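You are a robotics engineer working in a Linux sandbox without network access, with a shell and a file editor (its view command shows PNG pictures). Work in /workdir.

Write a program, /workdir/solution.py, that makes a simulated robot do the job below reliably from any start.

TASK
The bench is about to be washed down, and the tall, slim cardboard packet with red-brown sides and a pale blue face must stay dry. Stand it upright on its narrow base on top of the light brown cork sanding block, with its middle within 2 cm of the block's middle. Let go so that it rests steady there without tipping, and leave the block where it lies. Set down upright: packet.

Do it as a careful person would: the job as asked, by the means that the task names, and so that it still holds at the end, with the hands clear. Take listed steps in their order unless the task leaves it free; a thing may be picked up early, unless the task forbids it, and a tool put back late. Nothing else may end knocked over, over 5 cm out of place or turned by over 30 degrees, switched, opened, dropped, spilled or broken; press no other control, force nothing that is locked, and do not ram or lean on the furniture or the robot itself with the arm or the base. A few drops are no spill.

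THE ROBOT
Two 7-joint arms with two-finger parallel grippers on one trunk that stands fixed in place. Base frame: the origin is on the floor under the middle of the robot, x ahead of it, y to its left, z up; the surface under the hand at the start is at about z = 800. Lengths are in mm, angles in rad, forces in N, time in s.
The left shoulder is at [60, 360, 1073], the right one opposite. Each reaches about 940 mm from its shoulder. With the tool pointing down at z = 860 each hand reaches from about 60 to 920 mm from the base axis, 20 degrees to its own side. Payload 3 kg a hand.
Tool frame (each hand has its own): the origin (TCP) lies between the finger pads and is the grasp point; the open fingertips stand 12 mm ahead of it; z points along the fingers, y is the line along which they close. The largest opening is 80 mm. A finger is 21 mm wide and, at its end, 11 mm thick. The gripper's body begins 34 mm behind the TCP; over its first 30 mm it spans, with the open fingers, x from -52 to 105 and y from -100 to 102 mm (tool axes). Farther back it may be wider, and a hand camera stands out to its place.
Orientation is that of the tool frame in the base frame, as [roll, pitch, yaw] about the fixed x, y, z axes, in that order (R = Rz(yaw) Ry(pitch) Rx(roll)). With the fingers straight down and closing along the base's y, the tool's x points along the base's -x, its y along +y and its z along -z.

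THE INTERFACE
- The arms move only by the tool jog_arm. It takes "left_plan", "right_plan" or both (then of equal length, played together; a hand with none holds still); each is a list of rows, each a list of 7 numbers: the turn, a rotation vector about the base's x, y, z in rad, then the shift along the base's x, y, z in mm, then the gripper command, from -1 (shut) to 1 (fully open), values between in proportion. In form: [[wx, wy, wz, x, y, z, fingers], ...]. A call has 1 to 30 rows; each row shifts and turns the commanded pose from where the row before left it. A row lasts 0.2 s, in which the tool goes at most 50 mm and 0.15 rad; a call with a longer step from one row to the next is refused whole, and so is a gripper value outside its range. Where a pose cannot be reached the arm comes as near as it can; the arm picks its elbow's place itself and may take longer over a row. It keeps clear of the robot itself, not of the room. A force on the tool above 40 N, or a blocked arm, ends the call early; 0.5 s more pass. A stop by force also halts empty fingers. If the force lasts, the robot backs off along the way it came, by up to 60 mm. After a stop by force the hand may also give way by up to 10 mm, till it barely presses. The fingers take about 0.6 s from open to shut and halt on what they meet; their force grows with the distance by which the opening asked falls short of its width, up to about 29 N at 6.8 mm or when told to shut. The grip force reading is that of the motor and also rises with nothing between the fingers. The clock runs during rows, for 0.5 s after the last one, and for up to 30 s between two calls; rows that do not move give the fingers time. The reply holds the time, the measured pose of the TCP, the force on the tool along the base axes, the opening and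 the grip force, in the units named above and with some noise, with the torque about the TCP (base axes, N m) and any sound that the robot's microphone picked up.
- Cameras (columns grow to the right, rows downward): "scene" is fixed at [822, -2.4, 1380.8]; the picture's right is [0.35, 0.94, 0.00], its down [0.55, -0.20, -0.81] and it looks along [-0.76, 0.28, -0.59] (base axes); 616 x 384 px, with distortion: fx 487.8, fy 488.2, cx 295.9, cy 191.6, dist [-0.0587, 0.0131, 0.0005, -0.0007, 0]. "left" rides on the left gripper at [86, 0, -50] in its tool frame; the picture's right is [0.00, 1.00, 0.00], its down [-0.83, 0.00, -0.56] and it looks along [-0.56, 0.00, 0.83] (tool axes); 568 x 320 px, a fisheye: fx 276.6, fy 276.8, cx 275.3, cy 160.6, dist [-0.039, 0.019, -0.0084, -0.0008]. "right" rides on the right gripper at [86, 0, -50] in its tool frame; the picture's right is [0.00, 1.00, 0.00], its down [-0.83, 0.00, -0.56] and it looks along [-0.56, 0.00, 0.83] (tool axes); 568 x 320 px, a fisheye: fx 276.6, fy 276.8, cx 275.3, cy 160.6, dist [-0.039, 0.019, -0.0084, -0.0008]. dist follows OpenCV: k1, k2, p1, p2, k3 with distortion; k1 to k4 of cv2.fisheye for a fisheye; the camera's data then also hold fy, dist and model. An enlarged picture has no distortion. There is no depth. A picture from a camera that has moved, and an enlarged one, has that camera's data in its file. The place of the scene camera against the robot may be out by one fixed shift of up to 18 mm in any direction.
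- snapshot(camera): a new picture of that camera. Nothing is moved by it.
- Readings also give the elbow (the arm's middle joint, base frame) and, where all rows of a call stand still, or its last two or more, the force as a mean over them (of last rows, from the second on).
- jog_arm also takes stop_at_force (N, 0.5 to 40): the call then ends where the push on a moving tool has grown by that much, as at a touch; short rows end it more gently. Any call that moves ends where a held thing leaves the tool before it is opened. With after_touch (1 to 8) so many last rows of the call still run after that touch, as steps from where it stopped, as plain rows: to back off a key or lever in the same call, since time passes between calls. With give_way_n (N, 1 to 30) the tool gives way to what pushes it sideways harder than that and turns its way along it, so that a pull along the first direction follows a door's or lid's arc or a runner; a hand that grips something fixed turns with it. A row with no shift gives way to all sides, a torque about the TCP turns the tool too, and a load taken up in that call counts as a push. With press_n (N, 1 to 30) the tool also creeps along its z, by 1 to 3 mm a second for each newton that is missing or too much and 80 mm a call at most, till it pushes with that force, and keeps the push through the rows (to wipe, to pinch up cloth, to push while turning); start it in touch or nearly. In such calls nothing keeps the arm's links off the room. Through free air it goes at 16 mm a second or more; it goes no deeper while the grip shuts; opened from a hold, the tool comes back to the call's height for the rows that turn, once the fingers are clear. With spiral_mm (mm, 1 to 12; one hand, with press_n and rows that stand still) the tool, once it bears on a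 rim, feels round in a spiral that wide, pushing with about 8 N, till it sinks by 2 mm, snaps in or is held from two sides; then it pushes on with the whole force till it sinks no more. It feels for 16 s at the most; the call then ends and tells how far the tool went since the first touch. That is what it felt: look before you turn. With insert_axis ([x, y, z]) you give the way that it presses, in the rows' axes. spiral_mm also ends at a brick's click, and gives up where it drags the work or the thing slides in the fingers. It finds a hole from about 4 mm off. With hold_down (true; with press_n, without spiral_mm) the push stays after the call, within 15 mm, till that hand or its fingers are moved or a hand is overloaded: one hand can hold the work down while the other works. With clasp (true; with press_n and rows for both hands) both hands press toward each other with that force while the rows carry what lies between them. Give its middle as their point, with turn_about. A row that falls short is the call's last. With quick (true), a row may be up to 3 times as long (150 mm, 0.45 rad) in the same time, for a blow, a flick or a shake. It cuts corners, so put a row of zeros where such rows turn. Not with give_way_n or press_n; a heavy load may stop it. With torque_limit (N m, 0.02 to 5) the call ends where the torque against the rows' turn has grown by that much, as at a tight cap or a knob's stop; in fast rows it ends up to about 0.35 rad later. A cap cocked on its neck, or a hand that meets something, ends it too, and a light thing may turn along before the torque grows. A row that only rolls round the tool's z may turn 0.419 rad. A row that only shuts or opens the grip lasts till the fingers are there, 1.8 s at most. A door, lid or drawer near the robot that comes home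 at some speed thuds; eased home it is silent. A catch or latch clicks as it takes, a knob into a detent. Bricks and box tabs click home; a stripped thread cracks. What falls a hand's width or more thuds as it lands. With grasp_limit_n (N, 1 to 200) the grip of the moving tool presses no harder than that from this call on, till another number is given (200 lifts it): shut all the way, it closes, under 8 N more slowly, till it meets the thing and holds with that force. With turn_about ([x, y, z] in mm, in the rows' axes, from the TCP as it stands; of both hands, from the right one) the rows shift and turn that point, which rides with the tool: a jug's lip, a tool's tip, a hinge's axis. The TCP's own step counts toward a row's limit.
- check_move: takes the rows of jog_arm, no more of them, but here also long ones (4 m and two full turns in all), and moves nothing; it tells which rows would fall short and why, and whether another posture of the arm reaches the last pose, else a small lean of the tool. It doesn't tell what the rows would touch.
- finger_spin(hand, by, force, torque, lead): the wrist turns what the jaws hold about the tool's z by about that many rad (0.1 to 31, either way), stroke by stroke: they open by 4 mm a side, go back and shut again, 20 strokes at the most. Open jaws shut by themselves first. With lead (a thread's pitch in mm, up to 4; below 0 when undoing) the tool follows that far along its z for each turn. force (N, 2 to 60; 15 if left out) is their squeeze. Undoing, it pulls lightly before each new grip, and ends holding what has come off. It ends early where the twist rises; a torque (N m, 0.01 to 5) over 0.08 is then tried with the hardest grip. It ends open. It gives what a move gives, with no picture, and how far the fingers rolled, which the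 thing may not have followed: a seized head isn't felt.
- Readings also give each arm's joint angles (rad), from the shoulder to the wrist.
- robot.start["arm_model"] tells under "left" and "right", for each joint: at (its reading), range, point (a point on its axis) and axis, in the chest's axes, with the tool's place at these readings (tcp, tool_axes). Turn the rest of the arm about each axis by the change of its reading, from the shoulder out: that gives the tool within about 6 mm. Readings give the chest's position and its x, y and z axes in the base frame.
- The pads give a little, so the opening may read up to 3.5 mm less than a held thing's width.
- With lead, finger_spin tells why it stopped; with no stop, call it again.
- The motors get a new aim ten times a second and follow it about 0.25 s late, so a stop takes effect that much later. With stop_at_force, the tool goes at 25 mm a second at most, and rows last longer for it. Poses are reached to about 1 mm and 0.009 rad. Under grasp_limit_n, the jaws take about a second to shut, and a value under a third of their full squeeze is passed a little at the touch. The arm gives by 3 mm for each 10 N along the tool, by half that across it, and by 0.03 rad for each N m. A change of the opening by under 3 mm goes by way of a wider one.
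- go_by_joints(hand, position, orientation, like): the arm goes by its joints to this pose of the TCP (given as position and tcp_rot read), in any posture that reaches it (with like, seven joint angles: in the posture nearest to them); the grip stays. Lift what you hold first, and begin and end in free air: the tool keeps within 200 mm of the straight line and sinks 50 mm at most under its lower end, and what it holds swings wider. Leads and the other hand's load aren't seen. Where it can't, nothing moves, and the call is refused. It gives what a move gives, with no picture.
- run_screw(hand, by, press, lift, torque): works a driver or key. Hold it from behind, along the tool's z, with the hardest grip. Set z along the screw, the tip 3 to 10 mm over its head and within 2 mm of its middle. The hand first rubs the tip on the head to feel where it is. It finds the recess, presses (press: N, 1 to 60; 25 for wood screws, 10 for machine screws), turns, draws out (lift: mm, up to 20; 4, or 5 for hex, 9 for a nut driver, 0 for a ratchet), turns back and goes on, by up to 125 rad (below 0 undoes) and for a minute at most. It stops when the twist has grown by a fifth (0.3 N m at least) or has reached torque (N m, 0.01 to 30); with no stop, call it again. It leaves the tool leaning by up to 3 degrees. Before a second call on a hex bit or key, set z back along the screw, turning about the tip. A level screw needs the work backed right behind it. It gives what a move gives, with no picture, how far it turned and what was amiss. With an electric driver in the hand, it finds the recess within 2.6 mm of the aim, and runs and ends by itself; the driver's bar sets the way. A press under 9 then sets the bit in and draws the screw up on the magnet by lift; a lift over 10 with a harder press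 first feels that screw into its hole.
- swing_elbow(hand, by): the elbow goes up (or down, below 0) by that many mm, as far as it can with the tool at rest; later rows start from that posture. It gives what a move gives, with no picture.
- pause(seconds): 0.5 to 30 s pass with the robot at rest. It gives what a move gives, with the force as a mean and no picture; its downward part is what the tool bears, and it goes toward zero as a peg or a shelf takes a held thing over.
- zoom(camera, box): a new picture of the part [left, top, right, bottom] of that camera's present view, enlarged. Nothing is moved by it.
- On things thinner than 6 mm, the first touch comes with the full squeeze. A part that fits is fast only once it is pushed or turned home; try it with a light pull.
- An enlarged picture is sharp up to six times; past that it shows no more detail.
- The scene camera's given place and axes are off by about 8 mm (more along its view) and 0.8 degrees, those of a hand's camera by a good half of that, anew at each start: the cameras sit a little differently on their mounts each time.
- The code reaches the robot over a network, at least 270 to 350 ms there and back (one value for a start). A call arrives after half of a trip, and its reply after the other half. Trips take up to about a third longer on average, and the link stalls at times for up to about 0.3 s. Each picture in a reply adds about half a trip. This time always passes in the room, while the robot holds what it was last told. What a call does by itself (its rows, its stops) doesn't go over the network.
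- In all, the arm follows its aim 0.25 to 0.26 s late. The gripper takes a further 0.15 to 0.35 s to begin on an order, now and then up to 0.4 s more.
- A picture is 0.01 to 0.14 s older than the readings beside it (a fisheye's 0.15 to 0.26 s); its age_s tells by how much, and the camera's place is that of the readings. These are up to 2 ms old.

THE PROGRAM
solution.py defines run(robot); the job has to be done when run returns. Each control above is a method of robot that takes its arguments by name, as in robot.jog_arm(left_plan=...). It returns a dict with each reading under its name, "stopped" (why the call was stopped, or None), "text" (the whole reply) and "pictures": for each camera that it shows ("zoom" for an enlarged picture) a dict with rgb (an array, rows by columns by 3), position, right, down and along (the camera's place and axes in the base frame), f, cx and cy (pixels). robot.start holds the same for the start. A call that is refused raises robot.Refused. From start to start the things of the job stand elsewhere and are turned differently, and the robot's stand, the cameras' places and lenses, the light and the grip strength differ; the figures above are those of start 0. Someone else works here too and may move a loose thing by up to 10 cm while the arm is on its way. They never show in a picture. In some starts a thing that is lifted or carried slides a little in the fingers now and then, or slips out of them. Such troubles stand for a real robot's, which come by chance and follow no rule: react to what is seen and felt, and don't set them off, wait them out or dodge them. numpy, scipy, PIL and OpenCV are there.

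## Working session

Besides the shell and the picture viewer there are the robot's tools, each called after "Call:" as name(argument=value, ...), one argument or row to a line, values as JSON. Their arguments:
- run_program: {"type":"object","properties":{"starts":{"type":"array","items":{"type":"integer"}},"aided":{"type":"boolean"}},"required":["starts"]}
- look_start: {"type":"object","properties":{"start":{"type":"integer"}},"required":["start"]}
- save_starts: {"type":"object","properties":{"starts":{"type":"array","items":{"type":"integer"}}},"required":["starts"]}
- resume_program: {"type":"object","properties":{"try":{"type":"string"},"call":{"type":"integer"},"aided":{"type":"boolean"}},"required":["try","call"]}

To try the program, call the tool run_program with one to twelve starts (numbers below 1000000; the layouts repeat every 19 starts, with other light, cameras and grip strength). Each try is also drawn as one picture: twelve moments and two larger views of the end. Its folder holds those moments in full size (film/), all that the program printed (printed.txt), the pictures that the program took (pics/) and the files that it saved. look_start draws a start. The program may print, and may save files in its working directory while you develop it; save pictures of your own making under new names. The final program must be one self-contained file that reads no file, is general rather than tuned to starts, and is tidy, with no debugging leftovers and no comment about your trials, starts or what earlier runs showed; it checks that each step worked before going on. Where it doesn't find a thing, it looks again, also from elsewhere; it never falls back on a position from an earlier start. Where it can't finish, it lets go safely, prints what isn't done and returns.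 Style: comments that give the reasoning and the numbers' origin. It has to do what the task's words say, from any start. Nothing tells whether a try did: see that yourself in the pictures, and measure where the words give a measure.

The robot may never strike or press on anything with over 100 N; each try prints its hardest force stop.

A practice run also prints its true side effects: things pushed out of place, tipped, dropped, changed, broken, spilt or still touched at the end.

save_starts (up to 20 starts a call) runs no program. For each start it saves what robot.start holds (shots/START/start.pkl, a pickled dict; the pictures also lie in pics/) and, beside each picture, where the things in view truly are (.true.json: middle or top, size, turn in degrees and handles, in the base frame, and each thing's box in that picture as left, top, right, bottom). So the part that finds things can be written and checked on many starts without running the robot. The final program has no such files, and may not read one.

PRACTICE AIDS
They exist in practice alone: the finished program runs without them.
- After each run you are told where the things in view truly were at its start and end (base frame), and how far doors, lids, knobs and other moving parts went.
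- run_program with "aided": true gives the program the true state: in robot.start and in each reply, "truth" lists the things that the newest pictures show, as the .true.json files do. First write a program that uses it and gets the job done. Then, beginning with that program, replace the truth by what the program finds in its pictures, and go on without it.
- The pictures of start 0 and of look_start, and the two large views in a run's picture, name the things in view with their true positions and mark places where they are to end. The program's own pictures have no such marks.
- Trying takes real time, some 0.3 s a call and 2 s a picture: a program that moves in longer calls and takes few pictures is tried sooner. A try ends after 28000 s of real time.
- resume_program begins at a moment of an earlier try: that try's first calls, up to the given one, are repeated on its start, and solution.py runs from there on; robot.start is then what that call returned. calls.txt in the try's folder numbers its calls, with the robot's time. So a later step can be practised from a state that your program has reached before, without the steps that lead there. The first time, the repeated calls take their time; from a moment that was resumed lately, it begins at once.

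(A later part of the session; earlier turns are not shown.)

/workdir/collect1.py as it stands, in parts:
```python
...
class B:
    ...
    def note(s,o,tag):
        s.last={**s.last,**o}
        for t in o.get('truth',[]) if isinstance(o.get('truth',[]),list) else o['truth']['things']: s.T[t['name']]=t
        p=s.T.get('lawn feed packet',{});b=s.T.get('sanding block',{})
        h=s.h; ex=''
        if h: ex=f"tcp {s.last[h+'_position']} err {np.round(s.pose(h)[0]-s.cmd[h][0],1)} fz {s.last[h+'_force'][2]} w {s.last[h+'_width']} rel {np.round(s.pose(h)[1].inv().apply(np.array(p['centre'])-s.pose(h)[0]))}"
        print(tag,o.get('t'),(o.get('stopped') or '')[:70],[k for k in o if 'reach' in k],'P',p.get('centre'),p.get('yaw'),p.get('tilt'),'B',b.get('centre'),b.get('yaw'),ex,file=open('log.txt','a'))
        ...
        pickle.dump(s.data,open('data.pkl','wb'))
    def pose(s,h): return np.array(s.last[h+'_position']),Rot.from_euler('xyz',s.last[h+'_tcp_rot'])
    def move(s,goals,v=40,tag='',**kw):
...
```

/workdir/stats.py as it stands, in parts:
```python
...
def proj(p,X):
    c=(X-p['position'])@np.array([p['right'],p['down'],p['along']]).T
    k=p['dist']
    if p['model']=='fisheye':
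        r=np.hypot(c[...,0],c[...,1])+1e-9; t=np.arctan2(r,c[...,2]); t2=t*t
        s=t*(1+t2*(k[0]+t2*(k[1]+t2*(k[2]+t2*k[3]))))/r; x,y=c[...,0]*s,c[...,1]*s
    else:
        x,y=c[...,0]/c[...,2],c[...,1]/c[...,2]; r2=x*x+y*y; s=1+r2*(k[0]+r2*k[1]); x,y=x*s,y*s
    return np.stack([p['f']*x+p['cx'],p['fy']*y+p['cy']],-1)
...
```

View /workdir/pics/show.png

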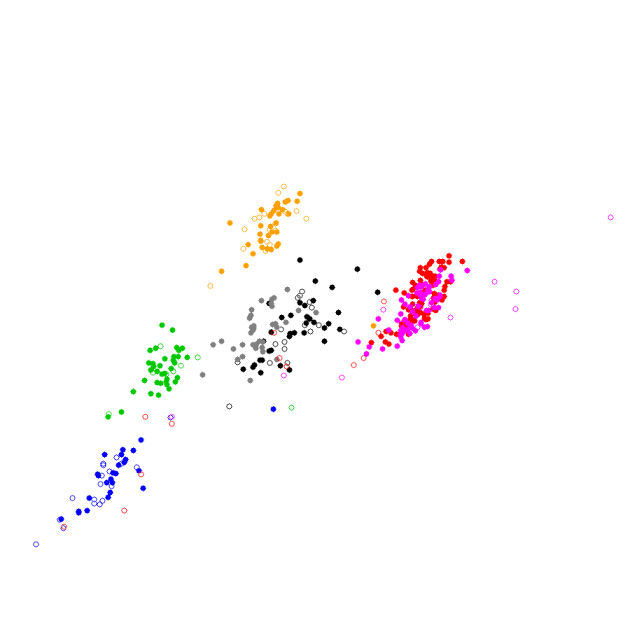

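```bash
mkdir -p /workdir/dev; cd /workdir/dev; cat > part1_vision.py <<'E'
import itertools
from collections import namedtuple

import cv2
import numpy as np
from scipy.spatial.transform import Rotation

# ---------------------------------------------------------------- the things

BENCH = 800.0                                 # height of the bench top (robot's data)
PACKET_SIZE = np.array([75.0, 40.0, 262.0])   # measured: width, thickness, height
BLOCK_SIZE = np.array([110.0, 62.0, 30.0])    # measured: length, width, height
RED_BAND = 60.0          # the top of each blue face is red for about this length
BLOCK_TOP = BENCH + BLOCK_SIZE[2]
# Searched area, x then y: all of the bench that a hand can reach from above.
AREA = ((160.0, 830.0), (-650.0, 650.0))

UP = np.array([0.0, 0.0, 1.0])
RED, BLUE, CORK = range(3)

# A thing's middle, its axes (as columns) and how well the pictures agree, 0 to 1.
Pose = namedtuple("Pose", "centre axes score", defaults=[0.0])


def spin(vector):
    """Rotation matrix (or matrices) of rotation vector(s)."""
    return Rotation.from_rotvec(vector).as_matrix()


def heading(vector):
    return np.arctan2(vector[1], vector[0])


def wrap(angle, period=2 * np.pi):
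    return (angle + period / 2) % period - period / 2


def ramp(value, low, high):
    return np.clip((value - low) / (high - low), 0.0, 1.0)


class Box:
    """A cuboid as sample points on its edges and on its coloured faces."""

    def __init__(self, size, colours, colour_at):
        self.half, self.colours = size / 2, colours
        self.corners = np.array(list(itertools.product((-1, 1), repeat=3))) * self.half
        edges, faces = [], []
        for axis in range(3):
            a, b = (axis + 1) % 3, (axis + 2) % 3
            count = 14 if size[axis] > 150 else 8
            for sa, sb, i in itertools.product((0, 1), (0, 1), range(count)):
                outward = np.zeros(3)
                outward[[a, b]] = 2 * sa - 1, 2 * sb - 1
                point = outward * self.half
                point[axis] = ((i + 0.5) / count - 0.5) * size[axis]
                edges.append((point, outward, a + 3 * sa, b + 3 * sb))
            steps = [np.linspace(-0.85, 0.85, 7) if size[k] > 150 else (-0.5, 0, 0.5)
                     for k in (a, b)]
            for side, p, q in itertools.product((0, 1), *steps):
                point = np.zeros(3)
                point[[axis, a, b]] = 2 * side - 1, p, q
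                point *= self.half
                faces.append((point, axis + 3 * side, colour_at(axis, point)))
        # Faces are numbered -x, -y, -z, +x, +y, +z.
        self.edge_points, self.outward, self.face_a, self.face_b = map(np.array, zip(*edges))
        self.face_points, self.face, self.face_colour = map(np.array, zip(*faces))


PACKET = Box(PACKET_SIZE, [RED, BLUE], lambda axis, point: (
    BLUE if axis == 1 and point[2] < PACKET_SIZE[2] / 2 - RED_BAND else RED))
BLOCK = Box(BLOCK_SIZE, [CORK], lambda axis, point: CORK)


# -------------------------------------------------------------------- seeing

class View:
    """One picture of a hand camera, turned into maps of redness, blueness, corkness."""

    def __init__(self, picture):
        self.picture = picture
        self.eye = np.array(picture["position"], float)
        self.axes = np.array([picture[k] for k in ("right", "down", "along")], float)
        rgb = cv2.GaussianBlur(picture["rgb"].astype(np.float32), (0, 0), 1.0)
        # Colour ratios don't change with shade. Typical (ln R/G, ln G/B): red-brown
        # (0.50, 0.21), pale blue (-0.05, -0.10), cork (0.24, 0.35), bench and floor
        # (0.25, 0.16), plywood (0.04, 0.09). Lamps shift them mostly along (0.6, 1).
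        log = np.log(rgb + 4)
        rg, gb = log[..., 0] - log[..., 1], log[..., 1] - log[..., 2]
        red, blue, cork = rg - 0.6 * gb, -(rg + gb), gb - 0.6 * rg
        # "tint" is scaled so that the step to the likest background is about 1;
        # "kind" says how surely a pixel has that colour. Yellow things (ln G/B
        # over 0.6) and the dark bench are no cork.
        self.tint = np.dstack([red / 0.15, blue / 0.3, cork / 0.14])
        self.kind = np.dstack([
            ramp(red, 0.21, 0.31), ramp(blue, -0.15, 0.0),
            ramp(cork, 0.06, 0.14) * ramp(gb, 0.7, 0.55) * ramp(rgb[..., 0], 50, 90)])
        # The fisheye's black corners and the picture's rim tell nothing.
        self.usable = cv2.erode((rgb.max(2) > 6).astype(np.uint8), np.ones((3, 3)),
                                borderValue=0)

    def project(self, points):
        """Pixel of each base-frame point (OpenCV's fisheye model)."""
        p, k = self.picture, self.picture["dist"]
        x, y, z = self.axes @ (points - self.eye).T
        radius = np.hypot(x, y) + 1e-9
        angle = np.minimum(np.arctan2(radius, z), 1.5)   # the lens model folds back later
        a2 = angle * angle
        scale = angle * (1 + a2 * (k[0] + a2 * (k[1] + a2 * (k[2] + a2 * k[3])))) / radius
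        return np.column_stack([p["f"] * x * scale + p["cx"], p["fy"] * y * scale + p["cy"]])

    def sample(self, points, *layers):
        """Whether each point is in sight, and each layer's interpolated value there."""
        pixels = self.project(points)
        rows, columns = self.usable.shape
        pixels = np.clip(pixels, 0, [columns - 1.001, rows - 1.001])
        x, y = pixels.astype(int).T
        fx, fy = (pixels % 1).T[..., None]
        values = [(m[y, x] * (1 - fx) + m[y, x + 1] * fx) * (1 - fy)
                  + (m[y + 1, x] * (1 - fx) + m[y + 1, x + 1] * fx) * fy for m in layers]
        return (self.usable[y, x] & self.usable[y + 1, x + 1]) > 0, *values

    def without(self, box, pose):
        """This view with the part that a known box hides marked as out of sight."""
        points = np.vstack([box.corners, box.edge_points]) @ pose.axes.T + pose.centre
        hidden = np.zeros_like(self.usable)
        cv2.fillConvexPoly(hidden, cv2.convexHull(self.project(points).astype(np.int32)), 1)
        other = copy.copy(self)
        other.usable = self.usable & (1 - cv2.dilate(hidden, np.ones((5, 5))))
        return other

    def agreement(self, box, centres, axes, margin):
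        """How well the picture shows the box at each of many poses, 0 to 1.

        Two parts: just inside the outline the box's colour is stronger than just
        outside it (margin mm each way, a pixel at least), and the faces turned to the
        camera have their colours. What is out of sight counts as undecided.
        """
        undecided, count = 0.3, len(centres)
        eye = np.einsum("nij,ni->nj", axes, self.eye - centres)
        facing = (np.hstack([-eye, eye]) - np.tile(box.half, 2)) \
            / np.linalg.norm(eye, axis=1, keepdims=True)

        n, m = np.nonzero((facing[:, box.face_a] > 0) != (facing[:, box.face_b] > 0))
        points = np.einsum("nij,nj->ni", axes[n], box.edge_points[m]) + centres[n]
        pixel = np.linalg.norm(points - self.eye, axis=1, keepdims=True) / self.picture["f"]
        step = np.einsum("nij,nj->ni", axes[n], box.outward[m]) * np.maximum(margin, pixel)
        seen_in, inner, kind = self.sample(points - step, self.tint, self.kind)
        seen_out, outer = self.sample(points + step, self.tint)
        contrast = np.tanh(1.5 * np.maximum(inner - outer, 0)) * (0.5 + 0.5 * kind)
        value = np.where(seen_in & seen_out, contrast[:, box.colours].max(1), undecided)
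        outline = np.bincount(n, value, count) / np.maximum(np.bincount(n, None, count), 1)

        n, m = np.nonzero(facing[:, box.face] > 0)
        points = np.einsum("nij,nj->ni", axes[n], box.face_points[m]) + centres[n]
        seen, kind = self.sample(points, self.kind)
        value = np.where(seen, kind[np.arange(len(m)), box.face_colour[m]], undecided)
        weight = facing[n, box.face[m]]
        faces = np.bincount(n, value * weight, count) / (np.bincount(n, weight, count) + 1e-9)
        return 0.6 * outline + 0.4 * faces


def agreement(views, box, centres, axes, margin):
    return np.mean([view.agreement(box, centres, axes, margin) for view in views], axis=0)


def refine(views, box, pose, shift, turn, pivot=np.zeros(3)):
    """Best pose near the given one, by repeated sampling round the best tenth.

    shift (mm) and turn (rad) give the spread along and about the box's own axes; a zero
    holds that freedom fixed. Turns are about the pivot, a point in the box's axes.
    """
    random = np.random.default_rng(0)
    spread = np.r_[shift, turn].astype(float)
    mean, cover = np.zeros(6), np.eye(6)

    def poses(steps):
        axes = pose.axes @ spin(steps[:, 3:] * spread[3:])
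        centres = pose.centre + (pivot + steps[:, :3] * spread[:3]) @ pose.axes.T - axes @ pivot
        return centres, axes

    # The margin narrows with the spread, from a wide catch to a sharp fit.
    for margin in np.geomspace(min(8.0, max(shift)), 0.7, 12):
        steps = random.multivariate_normal(mean, cover, 160)
        # A slight pull to the given pose settles what the picture leaves open.
        merit = agreement(views, box, *poses(steps), margin) - 0.001 * (steps ** 2).sum(1)
        best = steps[np.argsort(merit)[-16:]]
        cover = 0.35 * cover + 0.65 * (best - mean).T @ (best - mean) / len(best)
        mean = best.mean(0)
    centres, axes = poses(mean[None])
    # Judged with a margin of 4 mm, about the error of a hand camera's place.
    return Pose(centres[0], axes[0], agreement(views, box, centres, axes, 4.0)[0])


def search(views, box, rest, floor=BENCH, near=None, within=0.0):
    """Best pose of the box lying on a level surface, in the whole area or near a point.

    rest holds the box's axes for one heading; all headings are tried.
    """
    limits = AREA if near is None else [(c - within, c + within + 1) for c in near[:2]]
    height = np.abs(rest[2]) @ box.half
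    grid = np.array(list(itertools.product(*(np.arange(*span, 10.0) for span in limits),
                                           [floor + height])))
    # Only places whose middle and top have the right colour in some picture are tried.
    likely = np.zeros(len(grid), bool)
    for view in views:
        hits = []
        for points in (grid, grid + height * UP):
            seen, kind = view.sample(points, view.kind)
            hits.append(np.where(seen, kind[:, box.colours].max(1), 0.4))
        likely |= hits[0] + hits[1] > 1.1
    upright = abs(rest[2, 2]) > 0.5       # then half a turn brings the same shape back
    headings = np.arange(0, np.pi if upright else 2 * np.pi, np.pi / (10 if upright else 18))
    centres = np.repeat(grid[likely], len(headings), axis=0)
    axes = np.tile(spin(headings[:, None] * UP) @ rest, (likely.sum(), 1, 1))
    best = Pose(grid[0], rest, 0.0)
    if not len(centres):
        return best
    scores = np.concatenate([agreement(views, box, centres[i:i + 4000], axes[i:i + 4000], 8.0)
                             for i in range(0, len(centres), 4000)])
    vertical = np.abs(rest[2]).round()
    for _ in range(3):                    # the three best distinct places get a close fit
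        i = scores.argmax()
        fit = refine(views, box, Pose(centres[i], axes[i]), 7 * (1 - vertical), 0.15 * vertical)
        best = max(best, fit, key=lambda pose: pose.score)
        scores[np.linalg.norm(centres - centres[i], axis=1) < 25] = 0
        if scores.max() < 0.7 * best.score:
            break
    return best
E
sed -i 's/^import itertools/import copy\nimport itertools/' part1_vision.py
cat > t1.py <<'E'
import pickle,glob,time,sys
from part1_vision import *
def tp(t): return Pose(np.array(t['centre']),spin(np.radians(t['yaw'])*UP))
def err(a,b): return f"{np.round(a.centre-b.centre)[:2]} {np.degrees(wrap(heading(a.axes[:,0])-heading(b.axes[:,0]),np.pi)):5.1f} s={a.score:.2f}"
def load(pat,tags):
    for f in sorted(glob.glob(f'../runs/{pat}/data.pkl')):
        for e in pickle.load(open(f,'rb')):
            if e['tag'] in tags: yield f.split('/')[2],e,tp(e['T']['lawn feed packet']),tp(e['T']['sanding block'])
if __name__=='__main__':
  for n,e,P,K in load('00[34]*',['survey']):
    t=time.time(); V=[View(e['pics'][c]) for c in('left','right')]
    p=search(V,PACKET,np.eye(3)); t1=time.time()
    k=search([v.without(PACKET,p) for v in V],BLOCK,np.eye(3)); t2=time.time()
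    # best false match: hide the true thing
    fp=search([v.without(PACKET,P) for v in V],PACKET,np.eye(3)); fk=search([v.without(BLOCK,K) for v in V],BLOCK,np.eye(3))
    print(n,'P',err(p,P),'B',err(k,K),f'false {fp.score:.2f} {fk.score:.2f}  t {t1-t:.1f} {t2-t1:.1f}')
E
python3 t1.py
```

```text
003_start3 P [-2. -4.]   1.3 s=0.90 B [ 1. -5.]   1.1 s=0.84 false 0.38 0.56  t 10.1 0.9
003_start4 P [2. 3.]  -2.5 s=0.84 B [7. 1.]  -0.2 s=0.89 false 0.33 0.53  t 6.8 0.7
003_start5 P [-2.  4.]  -2.2 s=0.87 B [-4.  6.]  -0.9 s=0.80 false 0.31 0.37  t 4.4 1.5
003_start6 P [-6. -2.]  -4.4 s=0.91 B [-6. -6.]   2.3 s=0.76 false 0.33 0.42  t 8.2 1.7
003_start7 P [-5.  0.]   2.6 s=0.92 B [-3. -4.]  -4.0 s=0.84 false 0.40 0.50  t 9.1 0.6
003_start8 P [ -7. -10.]  -0.6 s=0.80 B [ 3. -6.]   1.8 s=0.71 false 0.34 0.48  t 5.5 1.6
004_start0 P [-6. -0.]   1.9 s=0.89 B [-9. -2.]   6.3 s=0.80 false 0.37 0.44  t 11.1 3.4
004_start1 P [-6.  0.]  -5.3 s=0.81 B [-5. -2.]  -1.5 s=0.72 false 0.29 0.43  t 5.6 3.7
004_start10 P [-1. -2.]  -5.8 s=0.84 B [-6.  2.]   1.6 s=0.66 false 0.42 0.53  t 13.6 1.7
004_start11 P [-1.  0.]   2.2 s=0.90 B [-2. -3.]  -0.1 s=0.78 false 0.35 0.38  t 13.3 1.2
004_start12 P [-0. -5.]  -3.1 s=0.92 B [ 1. -4.]   2.3 s=0.70 false 0.35 0.52  t 12.2 1.7
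004_start13 P [-1. -5.]   0.0 s=0.90 B [-3. -8.]  -2.7 s=0.63 false 0.42 0.44  t 15.1 1.2
004_start14 P [ 0. -1.]  -3.2 s=0.82 B [ 2. -3.]  -1.2 s=0.83 false 0.35 0.52  t 13.5 1.1
004_start15 P [1. 2.]   2.3 s=0.92 B [4. 1.]  -2.9 s=0.86 false 0.31 0.38  t 9.2 2.9
004_start16 P [0. 1.]  -3.2 s=0.90 B [ 3. -6.]   1.6 s=0.86 false 0.36 0.53  t 10.2 3.8
004_start17 P [-4.  0.]   2.0 s=0.83 B [-7. -7.]   5.6 s=0.81 false 0.35 0.47  t 11.7 1.7
004_start2 P [ 6. -8.]  -1.7 s=0.85 B [ 5. -8.]   3.3 s=0.80 false 0.37 0.46  t 10.6 1.5
004_start9 P [-1.  1.]   1.5 s=0.85 B [-2. -3.]   3.4 s=0.67 false 0.37 0.52  t 16.0 2.9
```

```bash
cd /workdir/dev; python3 - <<'E'
s=open('part1_vision.py').read()
a=s.index('def agreement(views'); b=s.index('def refine(')
s=s[:a]+s[b:]
s=s.replace('def refine(views, box','def refine(view, box').replace('agreement(views, box, *poses','view.agreement(box, *poses').replace('agreement(views, box, centres, axes, 4.0)[0]','view.agreement(box, centres, axes, 2.0)[0]').replace("    # Judged with a margin of 4 mm, about the error of a hand camera's place.\n","")
s=s[:s.index('def search(')]+'''def search(views, box, rest, floor=BENCH, near=None, within=0.0):
    """Best pose of the box resting on a level surface, in the whole area or near a point.

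    rest holds the box's axes for one heading; all headings are tried.
    """
    limits = AREA if near is None else [(c - within, c + within + 1) for c in near[:2]]
    vertical = np.abs(rest[2]).round()
    height = vertical @ box.half
    grid = np.array(list(itertools.product(*(np.arange(*span, 10.0) for span in limits),
                                           [floor + height])))
    # Only places whose top has the right colour in some picture are tried.
    top_colour = box.face_colour[box.face == vertical.argmax()][0]
    likely = np.zeros(len(grid), bool)
    for view in views:
        seen, kind = view.sample(grid + height * UP, view.kind)
        likely |= seen & (kind[:, top_colour] > 0.5)
    best = Pose(grid[0], rest, 0.0)
    if not likely.any():
        return best
    # Standing, the box looks the same after half a turn; lying, its red end matters.
    headings = np.arange(0, np.pi, np.pi / 10) if vertical[2] else np.arange(0, 6.28, np.pi / 18)
    centres = np.repeat(grid[likely], len(headings), axis=0)
    axes = np.tile(spin(headings[:, None] * UP) @ rest, (likely.sum(), 1, 1))
    scores = np.mean([np.concatenate([
        view.agreement(box, centres[i:i + 4000], axes[i:i + 4000], 8.0)
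        for i in range(0, len(centres), 4000)]) for view in views], axis=0)
    # The three best distinct places get a close fit, in each picture by itself, since
    # the cameras' mounting errors make them disagree by some millimetres.
    least = 0.75 * scores.max()
    for _ in range(3):
        i = scores.argmax()
        if scores[i] <= least:
            break
        fits = [refine(view, box, Pose(centres[i], axes[i]), 7 * (1 - vertical), 0.15 * vertical)
                for view in views]
        best = max(best, *fits, key=lambda pose: pose.score)
        scores[np.linalg.norm(centres - centres[i], axis=1) < 25] = 0
    return best
'''
open('part1_vision.py','w').write(s)
E
sed -i "s/false {fp.score:.2f} {fk.score:.2f} /false {fp.score:.2f} {fp.centre[:2].round()} {fk.score:.2f} {fk.centre[:2].round()}/" t1.py; python3 t1.py
```

```text
003_start3 P [-3. -2.]   4.6 s=0.84 B [ 2. -1.]  -1.0 s=0.77 false 0.53 [567. 579.] 0.69 [561. 524.] t 1.2 1.1
003_start4 P [0. 1.]  -3.3 s=0.80 B [ 9. -0.]  -0.4 s=0.81 false 0.45 [510. 584.] 0.58 [508. 539.] t 1.3 1.3
003_start5 P [-3.  4.]  -2.4 s=0.87 B [-5.  4.]  -1.2 s=0.75 false 0.31 [549. 523.] 0.48 [549. 454.] t 1.4 2.4
003_start6 P [-6. -2.]  -3.7 s=0.83 B [ -1. -15.]   2.7 s=0.77 false 0.31 [516. 628.] 0.49 [490. 526.] t 1.0 0.8
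003_start7 P [-5. -0.]  -2.0 s=0.91 B [-6.  2.]  -0.1 s=0.74 false 0.40 [572. 603.] 0.52 [556. 487.] t 0.9 1.0
003_start8 P [-8. -9.]  -0.8 s=0.86 B [-10. -14.]   1.5 s=0.86 false 0.45 [568. 636.] 0.50 [ 622. -186.] t 1.1 1.6
004_start0 P [-7.  2.]   1.7 s=0.85 B [-4. -3.]  -0.0 s=0.79 false 0.48 [614. 638.] 0.45 [616. 588.] t 1.0 3.0
004_start1 P [-2.  9.]  -2.0 s=0.81 B [ -6. -15.]  10.3 s=0.77 false 0.39 [527. 657.] 0.48 [515. 605.] t 1.2 4.0
004_start10 P [ 4. -4.]  -0.1 s=0.87 B [-6.  2.]   0.7 s=0.80 false 0.46 [487. 529.] 0.64 [480. 487.] t 1.8 0.7
004_start11 P [2. 9.]  -0.8 s=0.86 B [-1. -7.]  -0.6 s=0.80 false 0.35 [533. 627.] 0.42 [532. 576.] t 1.7 0.8
004_start12 P [-2. -4.]   1.9 s=0.90 B [ 1. -3.]   1.8 s=0.79 false 0.48 [609. 627.] 0.50 [608. 561.] t 1.5 1.2
004_start13 P [ 1. -3.]   0.0 s=0.84 B [-4. -8.]  -2.6 s=0.73 false 0.48 [516. 504.] 0.54 [507. 471.] t 0.8 0.7
004_start14 P [-2. -1.]  -4.5 s=0.81 B [ 0. -4.]   0.4 s=0.83 false 0.49 [542. 604.] 0.55 [535. 536.] t 1.0 0.7
004_start15 P [1. 5.]   4.4 s=0.88 B [5. 2.]  -2.6 s=0.84 false 0.37 [548. 618.] 0.46 [542. 581.] t 1.0 2.3
004_start16 P [-1. -5.]  -3.4 s=0.84 B [ 3. -6.]   2.6 s=0.85 false 0.33 [632. 390.] 0.78 [691. 442.] t 1.4 3.4
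004_start17 P [-4.  3.]   3.6 s=0.88 B [-10.  -5.]  -0.1 s=0.80 false 0.41 [547. 565.] 0.61 [540. 518.] t 1.2 1.5
004_start2 P [6. 2.]  -0.2 s=0.90 B [ 5. -9.]   3.2 s=0.71 false 0.46 [500. 501.] 0.59 [494. 463.] t 1.4 1.0
004_start9 P [-5. -6.]  -0.9 s=0.83 B [-3. -3.]   1.7 s=0.82 false 0.41 [553. 578.] 0.55 [566. 535.] t 1.1 2.3
```

```bash
cd /workdir/dev; python3 - <<'E'
s=open('part1_vision.py').read()
s=s.replace('''Yellow things (ln G/B
        # over 0.6) and the dark bench are no cork.''','''Green (ln R/G near 0),
        # yellow (ln G/B over 0.6) and the dark bench are no cork.''')
s=s.replace('''ramp(cork, 0.06, 0.14) * ramp(gb, 0.7, 0.55) * ramp(rgb[..., 0], 50, 90)])''','''ramp(cork, 0.05, 0.13) * ramp(rg, 0.04, 0.12) * ramp(gb, 0.7, 0.55)
            * ramp(rgb[..., 0], 50, 90)])''')
s=s.replace("np.maximum(margin, pixel)","np.maximum(margin, pixels * pixel)").replace("axes, margin):","axes, margin, pixels=1.0):").replace("centres, axes, 2.0)[0]","centres, axes, 3.0, 2.0)[0]").replace("a pixel at least","so many pixels at least")
s=s.replace("(0.5 + 0.5 * kind)","(0.3 + 0.7 * kind)")
open('part1_vision.py','w').write(s)
E
python3 t1.py | cut -c1-110
cat > t2.py <<'E'
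from t1 import *
sys.path.insert(0,'..'); from show import mont
def draw(v,box,p,im,col):
    eye=(v.eye-p.centre)@p.axes; f=np.r_[-eye,eye]-np.tile(box.half,2)>0
    for x,y in v.project(box.edge_points[f[box.face_a]|f[box.face_b]]@p.axes.T+p.centre): cv2.circle(im,(int(round(x)),int(round(y))),1,col,-1)
if __name__=='__main__':
  ims=[]; ref=None
  for n,e,P,K in load('00[34]*',['above','down','lifted','stage','over','end']):
    h=e['h']; v=View(e['pics'][h]); tag=e['tag']; im=e['pics'][h]['rgb'].copy(); out=''
    tcp=np.array(e['last'][h+'_position']); R=Rotation.from_euler('xyz',e['last'][h+'_tcp_rot']).as_matrix()
    if tag in('above','end'):
        p=search([v],PACKET,np.eye(3),BENCH if P.centre[2]<945 else BLOCK_TOP,tcp,120)
    else:
        if e['last'][h+'_width']<30: continue
        A=R@np.diag([1,-1,-1.])
        p=max((refine(v,PACKET,Pose(tcp+R[:,2]*(105+d),A),[5,4,6],[.012,.025,.02],[0,0,105]) for d in(0,14,28)),key=lambda p:p.score)
    draw(v,PACKET,p,im,(0,255,0)); base=p.centre-131*p.axes[:,2]-(P.centre-131*UP)
    out=f'base {base.round()} '+err(p,P)
    if tag in('stage','over','end'):
        k=search([v.without(PACKET,p)],BLOCK,np.eye(3),BENCH,K.centre,120); draw(v,BLOCK,k,im,(0,255,255)); out+=' | B '+err(k,K)+f' rel {(k.centre-K.centre-base)[:2].round()}'
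    print(n,tag,out)
    cv2.putText(im,f'{n} {tag}',(5,20),0,.6,(0,255,255),2); cv2.imwrite(f'../pics/fit_{n}_{tag}.png',im[:,:,::-1])
E
python3 t2.py > t2.out; grep -E ' (above) ' t2.out | cut -d' ' -f2- | head -30
```

```text
003_start3 P [-3. -3.]   4.6 s=0.89 B [ 3. -1.]  -1.1 s=0.91 false 0.56 [567. 579.] 0.43 [676. 631.] t 1.3 0.9
003_start4 P [0. 1.]  -3.5 s=0.89 B [9. 0.]  -0.4 s=0.95 false 0.46 [510. 583.] 0.36 [515. 530.] t 1.2 1.0
003_start5 P [-3.  4.]  -2.6 s=0.92 B [0. 4.]   4.6 s=0.86 false 0.33 [316. 177.] 0.42 [771. 258.] t 0.9 0.9
003_start6 P [-6. -2.]  -3.7 s=0.91 B [ -1. -15.]   2.3 s=0.89 false 0.34 [479. 619.] 0.40 [632. 396.] t 1.1 0
003_start7 P [-5.  0.]  -0.2 s=0.92 B [-6.  2.]  -0.0 s=0.88 false 0.39 [514. 575.] 0.39 [661. 363.] t 1.0 0.6
003_start8 P [-8. -9.]  -0.8 s=0.92 B [-10. -14.]   1.6 s=0.97 false 0.47 [569. 633.] 0.40 [653. 438.] t 1.3 1
004_start0 P [-7.  1.]   2.2 s=0.92 B [-8.  1.]   6.4 s=0.91 false 0.50 [614. 637.] 0.59 [ 223. -519.] t 1.0 1
004_start1 P [-2.  9.]  -1.8 s=0.90 B [-3. -1.]  -0.5 s=0.86 false 0.38 [528. 653.] 0.51 [ 213. -479.] t 1.0 2
004_start10 P [ 4. -4.]  -0.1 s=0.95 B [-6.  2.]   0.8 s=0.94 false 0.47 [487. 529.] 0.40 [591. 351.] t 1.8 0.
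004_start11 P [-2. -0.]   2.2 s=0.92 B [-1. -7.]  -0.3 s=0.95 false 0.36 [536. 607.] 0.39 [632. 444.] t 1.1 1.
004_start12 P [-2. -4.]   1.7 s=0.93 B [ 1. -3.]   1.5 s=0.92 false 0.51 [610. 627.] 0.39 [717. 459.] t 1.2 0.
004_start13 P [-2. -5.]   0.4 s=0.91 B [-4. -8.]  -2.4 s=0.84 false 0.49 [516. 505.] 0.36 [507. 465.] t 0.8 0.
004_start14 P [7. 7.]   0.2 s=0.89 B [ 0. -4.]   0.5 s=0.95 false 0.50 [543. 605.] 0.42 [547. 551.] t 1.2 0.9
004_start15 P [1. 5.]   4.6 s=0.94 B [-1. -2.]   1.6 s=0.95 false 0.40 [549. 618.] 0.44 [789. 354.] t 0.9 1.3
004_start16 P [-1. -5.]  -2.8 s=0.92 B [ 2. -6.]   4.5 s=0.94 false 0.33 [653. 384.] 0.67 [413. 273.] t 0.9 2.
004_start17 P [-4.  3.]   4.1 s=0.93 B [-10.  -5.]  -0.1 s=0.92 false 0.45 [547. 566.] 0.45 [538. 514.] t 1.5 
004_start2 P [6. 2.]  -0.1 s=0.97 B [ 5. -9.]   2.9 s=0.83 false 0.48 [501. 501.] 0.42 [601. 332.] t 1.9 1.0
004_start9 P [-5. -5.]  -1.4 s=0.90 B [-3. -3.]   1.5 s=0.95 false 0.45 [553. 579.] 0.47 [ 228. -540.] t 0.9 1
above base [-1. -0.  0.] [-1. -0.]   0.7 s=0.92
above base [ -2. -12.   0.] [ -2. -12.]   2.1 s=0.93
above base [ -2. -12.   0.] [ -2. -12.]   2.2 s=0.92
above base [ 1. -1.  0.] [ 1. -1.]  -4.8 s=0.83
above base [-5. -1.  0.] [-5. -1.]  -0.3 s=0.96
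above base [-5. -3.  0.] [-5. -3.]  -0.7 s=0.98
above base [-5. -2.  0.] [-5. -2.]  -0.2 s=0.97
above base [0. 3. 0.] [0. 3.]  -1.0 s=0.97
above base [-4.  0.  0.] [-4.  0.]  -0.5 s=0.96
above base [ 4. -1.  0.] [ 4. -1.]  -0.5 s=0.95
above base [ 0. -5.  0.] [ 0. -5.]   0.8 s=0.96
above base [-1.  0.  0.] [-1.  0.]  -0.5 s=0.94
above base [ 0. -3.  0.] [ 0. -3.]   0.2 s=0.96
above base [ 0. -3.  0.] [ 0. -3.]   0.1 s=0.95
above base [ 1. -3.  0.] [ 1. -3.]   0.6 s=0.97
above base [-2. -3.  0.] [-2. -3.]  -0.4 s=0.95
above base [ 2. -2.  0.] [ 2. -2.]   0.6 s=0.95
above base [-4. -3.  0.] [-4. -3.]   0.2 s=0.79
above base [-4. -3.  0.] [-4. -3.]   0.3 s=0.79
above base [ 1. -3.  0.] [ 1. -3.]  -0.8 s=0.96
above base [ 0. -1.  0.] [ 0. -1.]   0.8 s=0.95
above base [ 1. -5.  0.] [ 1. -5.]  -1.0 s=0.92
above base [-0. -7.  0.] [-0. -7.]  -0.3 s=0.91
above base [ 3. -8.  0.] [ 3. -8.]   0.4 s=0.93
above base [6. 7. 0.] [6. 7.]   0.2 s=0.87
above base [3. 0. 0.] [3. 0.]  -0.1 s=0.96
```

```bash
cd /workdir/dev; grep -E ' (down|lifted|stage|over|end) ' t2.out | sed -E 's/\. +/ /g; s/\.\]/]/g; s/  +/ /g; s/^00._start//' | awk 'NR<=22 || /stage|over/'
```

```text
3 down base [ -2 4 -23] [-1 3] -0.7 s=0.78
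3 lifted base [ -1 4 -24] [-2 4] 0.3 s=0.80
3 over base [ -2 8 -19] [-2 6] 1.0 s=0.81 | B [-32 -64] -41.0 s=0.39 rel [-30 -72]
3 end base [-1 5 0] [-1 5] -1.0 s=0.95 | B [ -4 -54] -1.1 s=0.42 rel [ -3 -59]
4 down base [ -6 -13 -24] [ -4 -11] -1.2 s=0.82
4 down base [ -5 -14 -24] [ -3 -11] -1.0 s=0.81
4 lifted base [ -4 -10 -4] [ -2 -11] 0.5 s=0.98
4 over base [ 8 -1 -5] [10 -1] 0.3 s=0.98 | B [ 8 -2] 0.2 s=0.77 rel [-0 -1]
4 end base [ 8 -2 0] [ 8 -2] -2.2 s=0.91 | B [ 7 -3] -0.1 s=0.76 rel [-1 -1]
5 down base [ 2 2 -22] [3 0] -1.8 s=0.83
5 lifted base [ 1 1 -11] [3 0] -0.6 s=0.82
5 over base [ -1 -4 -11] [-1 -5] -1.1 s=0.83 | B [-21 43] 62.8 s=0.37 rel [-20 48]
5 end base [ 1 -3 0] [ 1 -3] 0.7 s=0.89 | B [39 64] -32.1 s=0.39 rel [38 67]
6 down base [ -3 0 -20] [-3 -0] -0.4 s=0.80
6 lifted base [ -2 -1 -20] [-2 -0] -0.1 s=0.81
6 down base [ -3 -0 -19] [-3 -1] -0.2 s=0.83
6 lifted base [ 1 -1 -39] [-1 -1] -0.4 s=0.83
6 down base [ -2 0 -23] [-3 -1] 0.2 s=0.81
6 lifted base [ -2 -2 -21] [-2 -2] -0.8 s=0.81
6 over base [ -1 -2 -16] [-2 -3] 0.2 s=0.82 | B [ 4 -51] 77.0 s=0.40 rel [ 5 -50]
6 end base [-3 -4 0] [-3 -4] -0.3 s=0.98 | B [-26 -50] 0.2 s=0.43 rel [-23 -45]
7 down base [ 2 1 -19] [1 2] 0.5 s=0.82
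7 over base [-5 -2 -1] [-3 -1] -0.3 s=0.97 | B [-3 -3] -0.0 s=0.72 rel [ 2 -2]
8 over base [ 4 -10 -23] [ 3 -6] -0.7 s=0.82 | B [-44 18] 71.6 s=0.41 rel [-48 28]
0 stage base [ 0 -4 -20] [ 1 -4] 0.3 s=0.80 | B [-2 -4] 0.3 s=0.83 rel [-3 -0]
0 over base [ 3 -3 -18] [ 1 -4] 2.0 s=0.82 | B [-39 24] -74.9 s=0.41 rel [-42 27]
1 stage base [ 0 1 -21] [-1 1] 0.7 s=0.79 | B [-3 -1] -1.6 s=0.87 rel [-3 -3]
1 over base [ 3 3 -21] [0 1] -0.5 s=0.81 | B [-17 -24] -31.7 s=0.46 rel [-20 -26]
10 stage base [ 9 1 -20] [5 0] 0.4 s=0.82 | B [ 4 -3] -1.2 s=0.83 rel [-4 -3]
10 over base [ 10 1 -20] [6 0] -1.0 s=0.82 | B [-38 -40] 24.6 s=0.44 rel [-48 -41]
11 stage base [ -1 -3 -20] [-2 -3] -0.7 s=0.82 | B [-4 -1] -0.7 s=0.82 rel [-3 1]
11 over base [ 0 -4 -19] [-1 -3] -0.8 s=0.83 | B [-26 57] -56.7 s=0.38 rel [-26 61]
12 stage base [-0 -5 24] [ 3 -2] -0.0 s=0.83 | B [ 3 -2] -0.6 s=0.80 rel [3 3]
12 over base [ 7 4 -21] [5 2] -0.7 s=0.82 | B [-54 -25] -44.3 s=0.40 rel [-61 -29]
13 stage base [ 8 2 -22] [7 2] -2.9 s=0.84 | B [ 3 -1] 0.3 s=0.75 rel [-4 -3]
13 over base [ 9 1 -25] [7 2] -3.6 s=0.86 | B [-40 9] 1.2 s=0.40 rel [-49 8]
14 stage base [-2 0 -1] [-2 -1] 1.0 s=0.82 | B [-3 0] 0.1 s=0.84 rel [-1 0]
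14 over base [ 0 -2 -14] [-0 -1] 2.3 s=0.84 | B [ 1 47] -74.2 s=0.42 rel [ 1 48]
15 stage base [ 4 2 -21] [2 2] -1.0 s=0.79 | B [3 1] -1.2 s=0.81 rel [-1 -2]
15 over base [ 2 6 -22] [1 3] 0.4 s=0.81 | B [-24 -34] -79.8 s=0.39 rel [-26 -40]
16 stage base [ 2 -4 -21] [ 2 -4] 0.3 s=0.79 | B [ 7 -9] -0.6 s=0.79 rel [ 4 -4]
16 over base [ 4 -2 -16] [ 3 -3] 0.9 s=0.82 | B [ 25 -48] 73.6 s=0.48 rel [ 21 -46]
17 stage base [ 4 -4 -19] [ 4 -1] -0.0 s=0.81 | B [ 6 -5] -1.2 s=0.86 rel [ 2 -1]
17 over base [ 4 -1 -10] [ 3 -1] 1.2 s=0.84 | B [ 6 -54] -1.0 s=0.43 rel [ 3 -52]
2 stage base [ 11 6 -25] [9 5] 0.3 s=0.80 | B [6 3] -0.1 s=0.75 rel [-4 -3]
2 over base [ 10 8 -18] [8 7] 0.5 s=0.82 | B [ -0 -73] 28.8 s=0.40 rel [-10 -81]
9 stage base [ 4 -1 -22] [ 3 -1] -1.6 s=0.79 | B [ 5 -4] -1.8 s=0.83 rel [ 1 -3]
9 over base [ 4 3 -21] [3 1] -0.4 s=0.82 | B [ 15 -48] 75.5 s=0.43 rel [ 11 -51]
```

```bash
cd /workdir/dev; python3 - <<'E'
s=open('part1_vision.py').read()
a=s.index('    def agreement(self'); b=s.index('def refine(')
s=s[:a]+'''    def agreement(self, box, centres, axes, margin, pixels=1.0, doubt=0.0):
        """How well the picture shows the box at each of many poses, 0 to 1.

        Two parts: just inside the outline the box's colour is stronger than just
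        outside it (margin mm each way, so many pixels at least), and the faces turned to
        the camera have their colours. With doubt (0 to 1), a point out of sight weighs
        that much and counts as a poor match; without it, it is left out.
        """
        def mean(pose_of, value, seen, weight=1.0):
            weight = weight * np.where(seen, 1.0, doubt)
            total = np.bincount(pose_of, weight * np.where(seen, value, 0.3), len(centres))
            return total / (np.bincount(pose_of, weight, len(centres)) + 1e-9)

        eye = np.einsum("nij,ni->nj", axes, self.eye - centres)
        facing = (np.hstack([-eye, eye]) - np.tile(box.half, 2)) \\
            / np.linalg.norm(eye, axis=1, keepdims=True)

        # An edge is on the outline where just one of its two faces is turned to the camera.
        n, m = np.nonzero((facing[:, box.face_a] > 0) != (facing[:, box.face_b] > 0))
        points = np.einsum("nij,nj->ni", axes[n], box.edge_points[m]) + centres[n]
        pixel = np.linalg.norm(points - self.eye, axis=1, keepdims=True) / self.picture["f"]
        step = np.einsum("nij,nj->ni", axes[n], box.outward[m]) * np.maximum(margin, pixels * pixel)
        seen_in, inner, kind = self.sample(points - step, self.tint, self.kind)
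        seen_out, outer = self.sample(points + step, self.tint)
        contrast = np.tanh(1.5 * np.maximum(inner - outer, 0)) * (0.3 + 0.7 * kind)
        outline = mean(n, contrast[:, box.colours].max(1), seen_in & seen_out)

        n, m = np.nonzero(facing[:, box.face] > 0)
        points = np.einsum("nij,nj->ni", axes[n], box.face_points[m]) + centres[n]
        seen, kind = self.sample(points, self.kind)
        faces = mean(n, kind[np.arange(len(m)), box.face_colour[m]], seen, facing[n, box.face[m]])
        return 0.6 * outline + 0.4 * faces


'''+s[b:]
s=s.replace("centres, axes, 3.0, 2.0)[0]","centres, axes, 3.0, 2.0, doubt)[0]").replace("turn, pivot=np.zeros(3)):","turn, pivot=np.zeros(3), doubt=0.5):")
s=s.replace("axes[i:i + 4000], 8.0)","axes[i:i + 4000], 8.0, doubt=0.5)")
s=s.replace('''            count = 14 if size[axis] > 150 else 8
            for sa, sb, i in itertools.product((0, 1), (0, 1), range(count)):
''','''            # A long edge gets more points toward the top, which is nearest the cameras.
            count, power = (18, 1.5) if size[axis] > 150 else (10, 1.0)
            for sa, sb, i in itertools.product((0, 1), (0, 1), range(count)):
''').replace("((i + 0.5) / count - 0.5) * size[axis]","(0.5 - ((i + 0.5) / count) ** power) * size[axis]")
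open('part1_vision.py','w').write(s)
s=open('t2.py').read()
s=s.replace("k=search([v.without(PACKET,p)],BLOCK,np.eye(3),BENCH,K.centre,120);","k=search([v.without(PACKET,p)],BLOCK,np.eye(3),BENCH,K.centre,120) if tag=='stage' else refine(v.without(PACKET,p),BLOCK,Pose(np.r_[(p.centre-131*p.axes[:,2])[:2],815] if abs(K.centre-P.centre)[:2].max()<10 else K.centre,K.axes),[7,7,0],[0,0,.05],doubt=0.05);")
s=s.replace("[0,0,105]) for","[0,0,105],0.05) for")
open('t2.py','w').write(s)
E
python3 t2.py > t2.out;  grep -E ' (down|lifted|stage|over|end) ' t2.out | sed -E 's/\. +/ /g; s/\.\]/]/g; s/  +/ /g; s/^00._start//' | awk 'NR<=16 || /stage|over/'
```

```text
3 down base [-1 1 -4] [-1 2] 0.5 s=0.92
3 lifted base [ 0 1 -4] [-1 3] -1.6 s=0.96
3 over base [-2 5 -3] [-2 5] 0.5 s=0.97 | B [-1 2] -0.9 s=0.86 rel [ 2 -3]
3 end base [-2 4 0] [-2 4] 0.7 s=0.96 | B [0 2] -3.0 s=0.82 rel [ 2 -2]
4 down base [ -4 -10 -5] [ -3 -11] -0.9 s=0.97
4 down base [ -4 -10 -5] [ -3 -11] -1.0 s=0.97
4 lifted base [-4 -9 -4] [ -2 -11] 0.2 s=0.99
4 over base [ 8 -1 -5] [ 9 -1] 0.2 s=0.98 | B [ 8 -2] 0.1 s=0.95 rel [-0 -1]
4 end base [ 8 -2 0] [ 8 -2] -2.2 s=0.89 | B [ 7 -3] -0.2 s=0.94 rel [-1 -0]
5 down base [ 1 3 -11] [3 1] -0.6 s=0.96
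5 lifted base [ 2 2 -10] [3 0] 0.3 s=0.97
5 over base [ -1 -5 -11] [-0 -5] -0.3 s=0.98 | B [ 1 -2] 0.9 s=0.81 rel [2 2]
5 end base [ 0 -3 0] [ 0 -3] -1.7 s=0.89 | B [ 2 -2] 2.6 s=0.80 rel [2 1]
6 down base [-6 1 -1] [-3 -0] 0.3 s=0.95
6 lifted base [-5 -1 -1] [-2 -0] -0.4 s=0.96
6 down base [-5 -2 -0] [-3 -2] -0.4 s=0.97
6 over base [-2 -4 -1] [-2 -3] 0.5 s=0.97 | B [-3 -6] -0.4 s=0.84 rel [-1 -2]
7 over base [-5 -2 -1] [-3 -1] -0.5 s=0.98 | B [-4 -3] 0.9 s=0.93 rel [ 1 -1]
8 over base [ 3 -6 -1] [ 3 -5] -0.2 s=0.97 | B [-0 -5] 1.6 s=0.85 rel [-3 2]
0 stage base [-2 -4 -4] [ 0 -4] -0.0 s=0.95 | B [-2 -4] 0.1 s=0.87 rel [ 0 -0]
0 over base [ 0 -4 -4] [ 1 -4] 1.3 s=0.97 | B [-2 -2] -0.3 s=0.82 rel [-2 2]
1 stage base [-3 -0 2] [-2 0] 0.1 s=0.95 | B [-3 -1] -1.2 s=0.92 rel [ 0 -1]
1 over base [-1 2 2] [-1 1] 0.3 s=0.96 | B [-5 2] -1.0 s=0.85 rel [-4 0]
10 stage base [ 5 -2 0] [ 4 -1] 0.7 s=0.96 | B [ 4 -3] -1.0 s=0.85 rel [-1 -1]
10 over base [6 0 1] [5 0] 0.2 s=0.96 | B [ 2 -0] -0.2 s=0.80 rel [-4 -1]
11 stage base [-3 -1 -2] [-2 -2] -0.8 s=0.97 | B [-4 -1] -0.7 s=0.87 rel [-1 -0]
11 over base [-1 -2 -2] [-1 -2] -0.2 s=0.97 | B [-3 -2] -1.8 s=0.85 rel [-2 0]
12 stage base [ 3 -3 0] [ 4 -1] -1.1 s=0.95 | B [ 3 -2] 0.9 s=0.85 rel [-0 0]
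12 over base [5 1 1] [5 1] -0.8 s=0.97 | B [ 1 -1] -1.1 s=0.85 rel [-3 -2]
13 stage base [ 6 3 -12] [7 4] 1.0 s=0.96 | B [ 3 -1] 0.3 s=0.80 rel [-3 -4]
13 over base [ 7 3 -13] [7 4] -0.3 s=0.97 | B [5 2] 0.1 s=0.88 rel [-2 -2]
14 stage base [-3 0 -1] [-2 -1] 0.5 s=0.97 | B [-3 0] 0.3 s=0.90 rel [-0 -0]
14 over base [-1 -1 -1] [-1 -1] 0.6 s=0.98 | B [-1 1] -0.1 s=0.87 rel [0 1]
15 stage base [ 3 -0 -3] [1 1] -0.2 s=0.95 | B [3 0] -1.0 s=0.85 rel [-0 1]
15 over base [ 3 3 -4] [1 3] -1.1 s=0.96 | B [2 1] -0.3 s=0.86 rel [-1 -2]
16 stage base [ 2 -8 4] [ 3 -5] -0.0 s=0.94 | B [ 5 -9] 0.0 s=0.82 rel [ 3 -1]
16 over base [ 3 -4 5] [ 3 -3] 0.3 s=0.97 | B [ 3 -7] -1.2 s=0.84 rel [-0 -2]
17 stage base [ 4 -5 -6] [ 4 -1] -0.3 s=0.96 | B [ 6 -5] -1.2 s=0.89 rel [3 0]
17 over base [ 4 -2 -6] [ 4 -0] -1.1 s=0.97 | B [ 5 -4] -0.8 s=0.84 rel [ 1 -2]
2 stage base [10 3 -9] [10 5] -1.0 s=0.95 | B [7 3] -0.0 s=0.79 rel [-4 0]
2 over base [ 9 6 -9] [8 7] -0.1 s=0.97 | B [10 4] -1.1 s=0.85 rel [ 0 -3]
9 stage base [ 3 -4 -1] [ 3 -1] -0.8 s=0.94 | B [ 5 -4] -1.5 s=0.86 rel [ 2 -0]
9 over base [ 3 0 -1] [3 1] 0.3 s=0.97 | B [ 2 -4] -1.0 s=0.84 rel [-1 -4]
```

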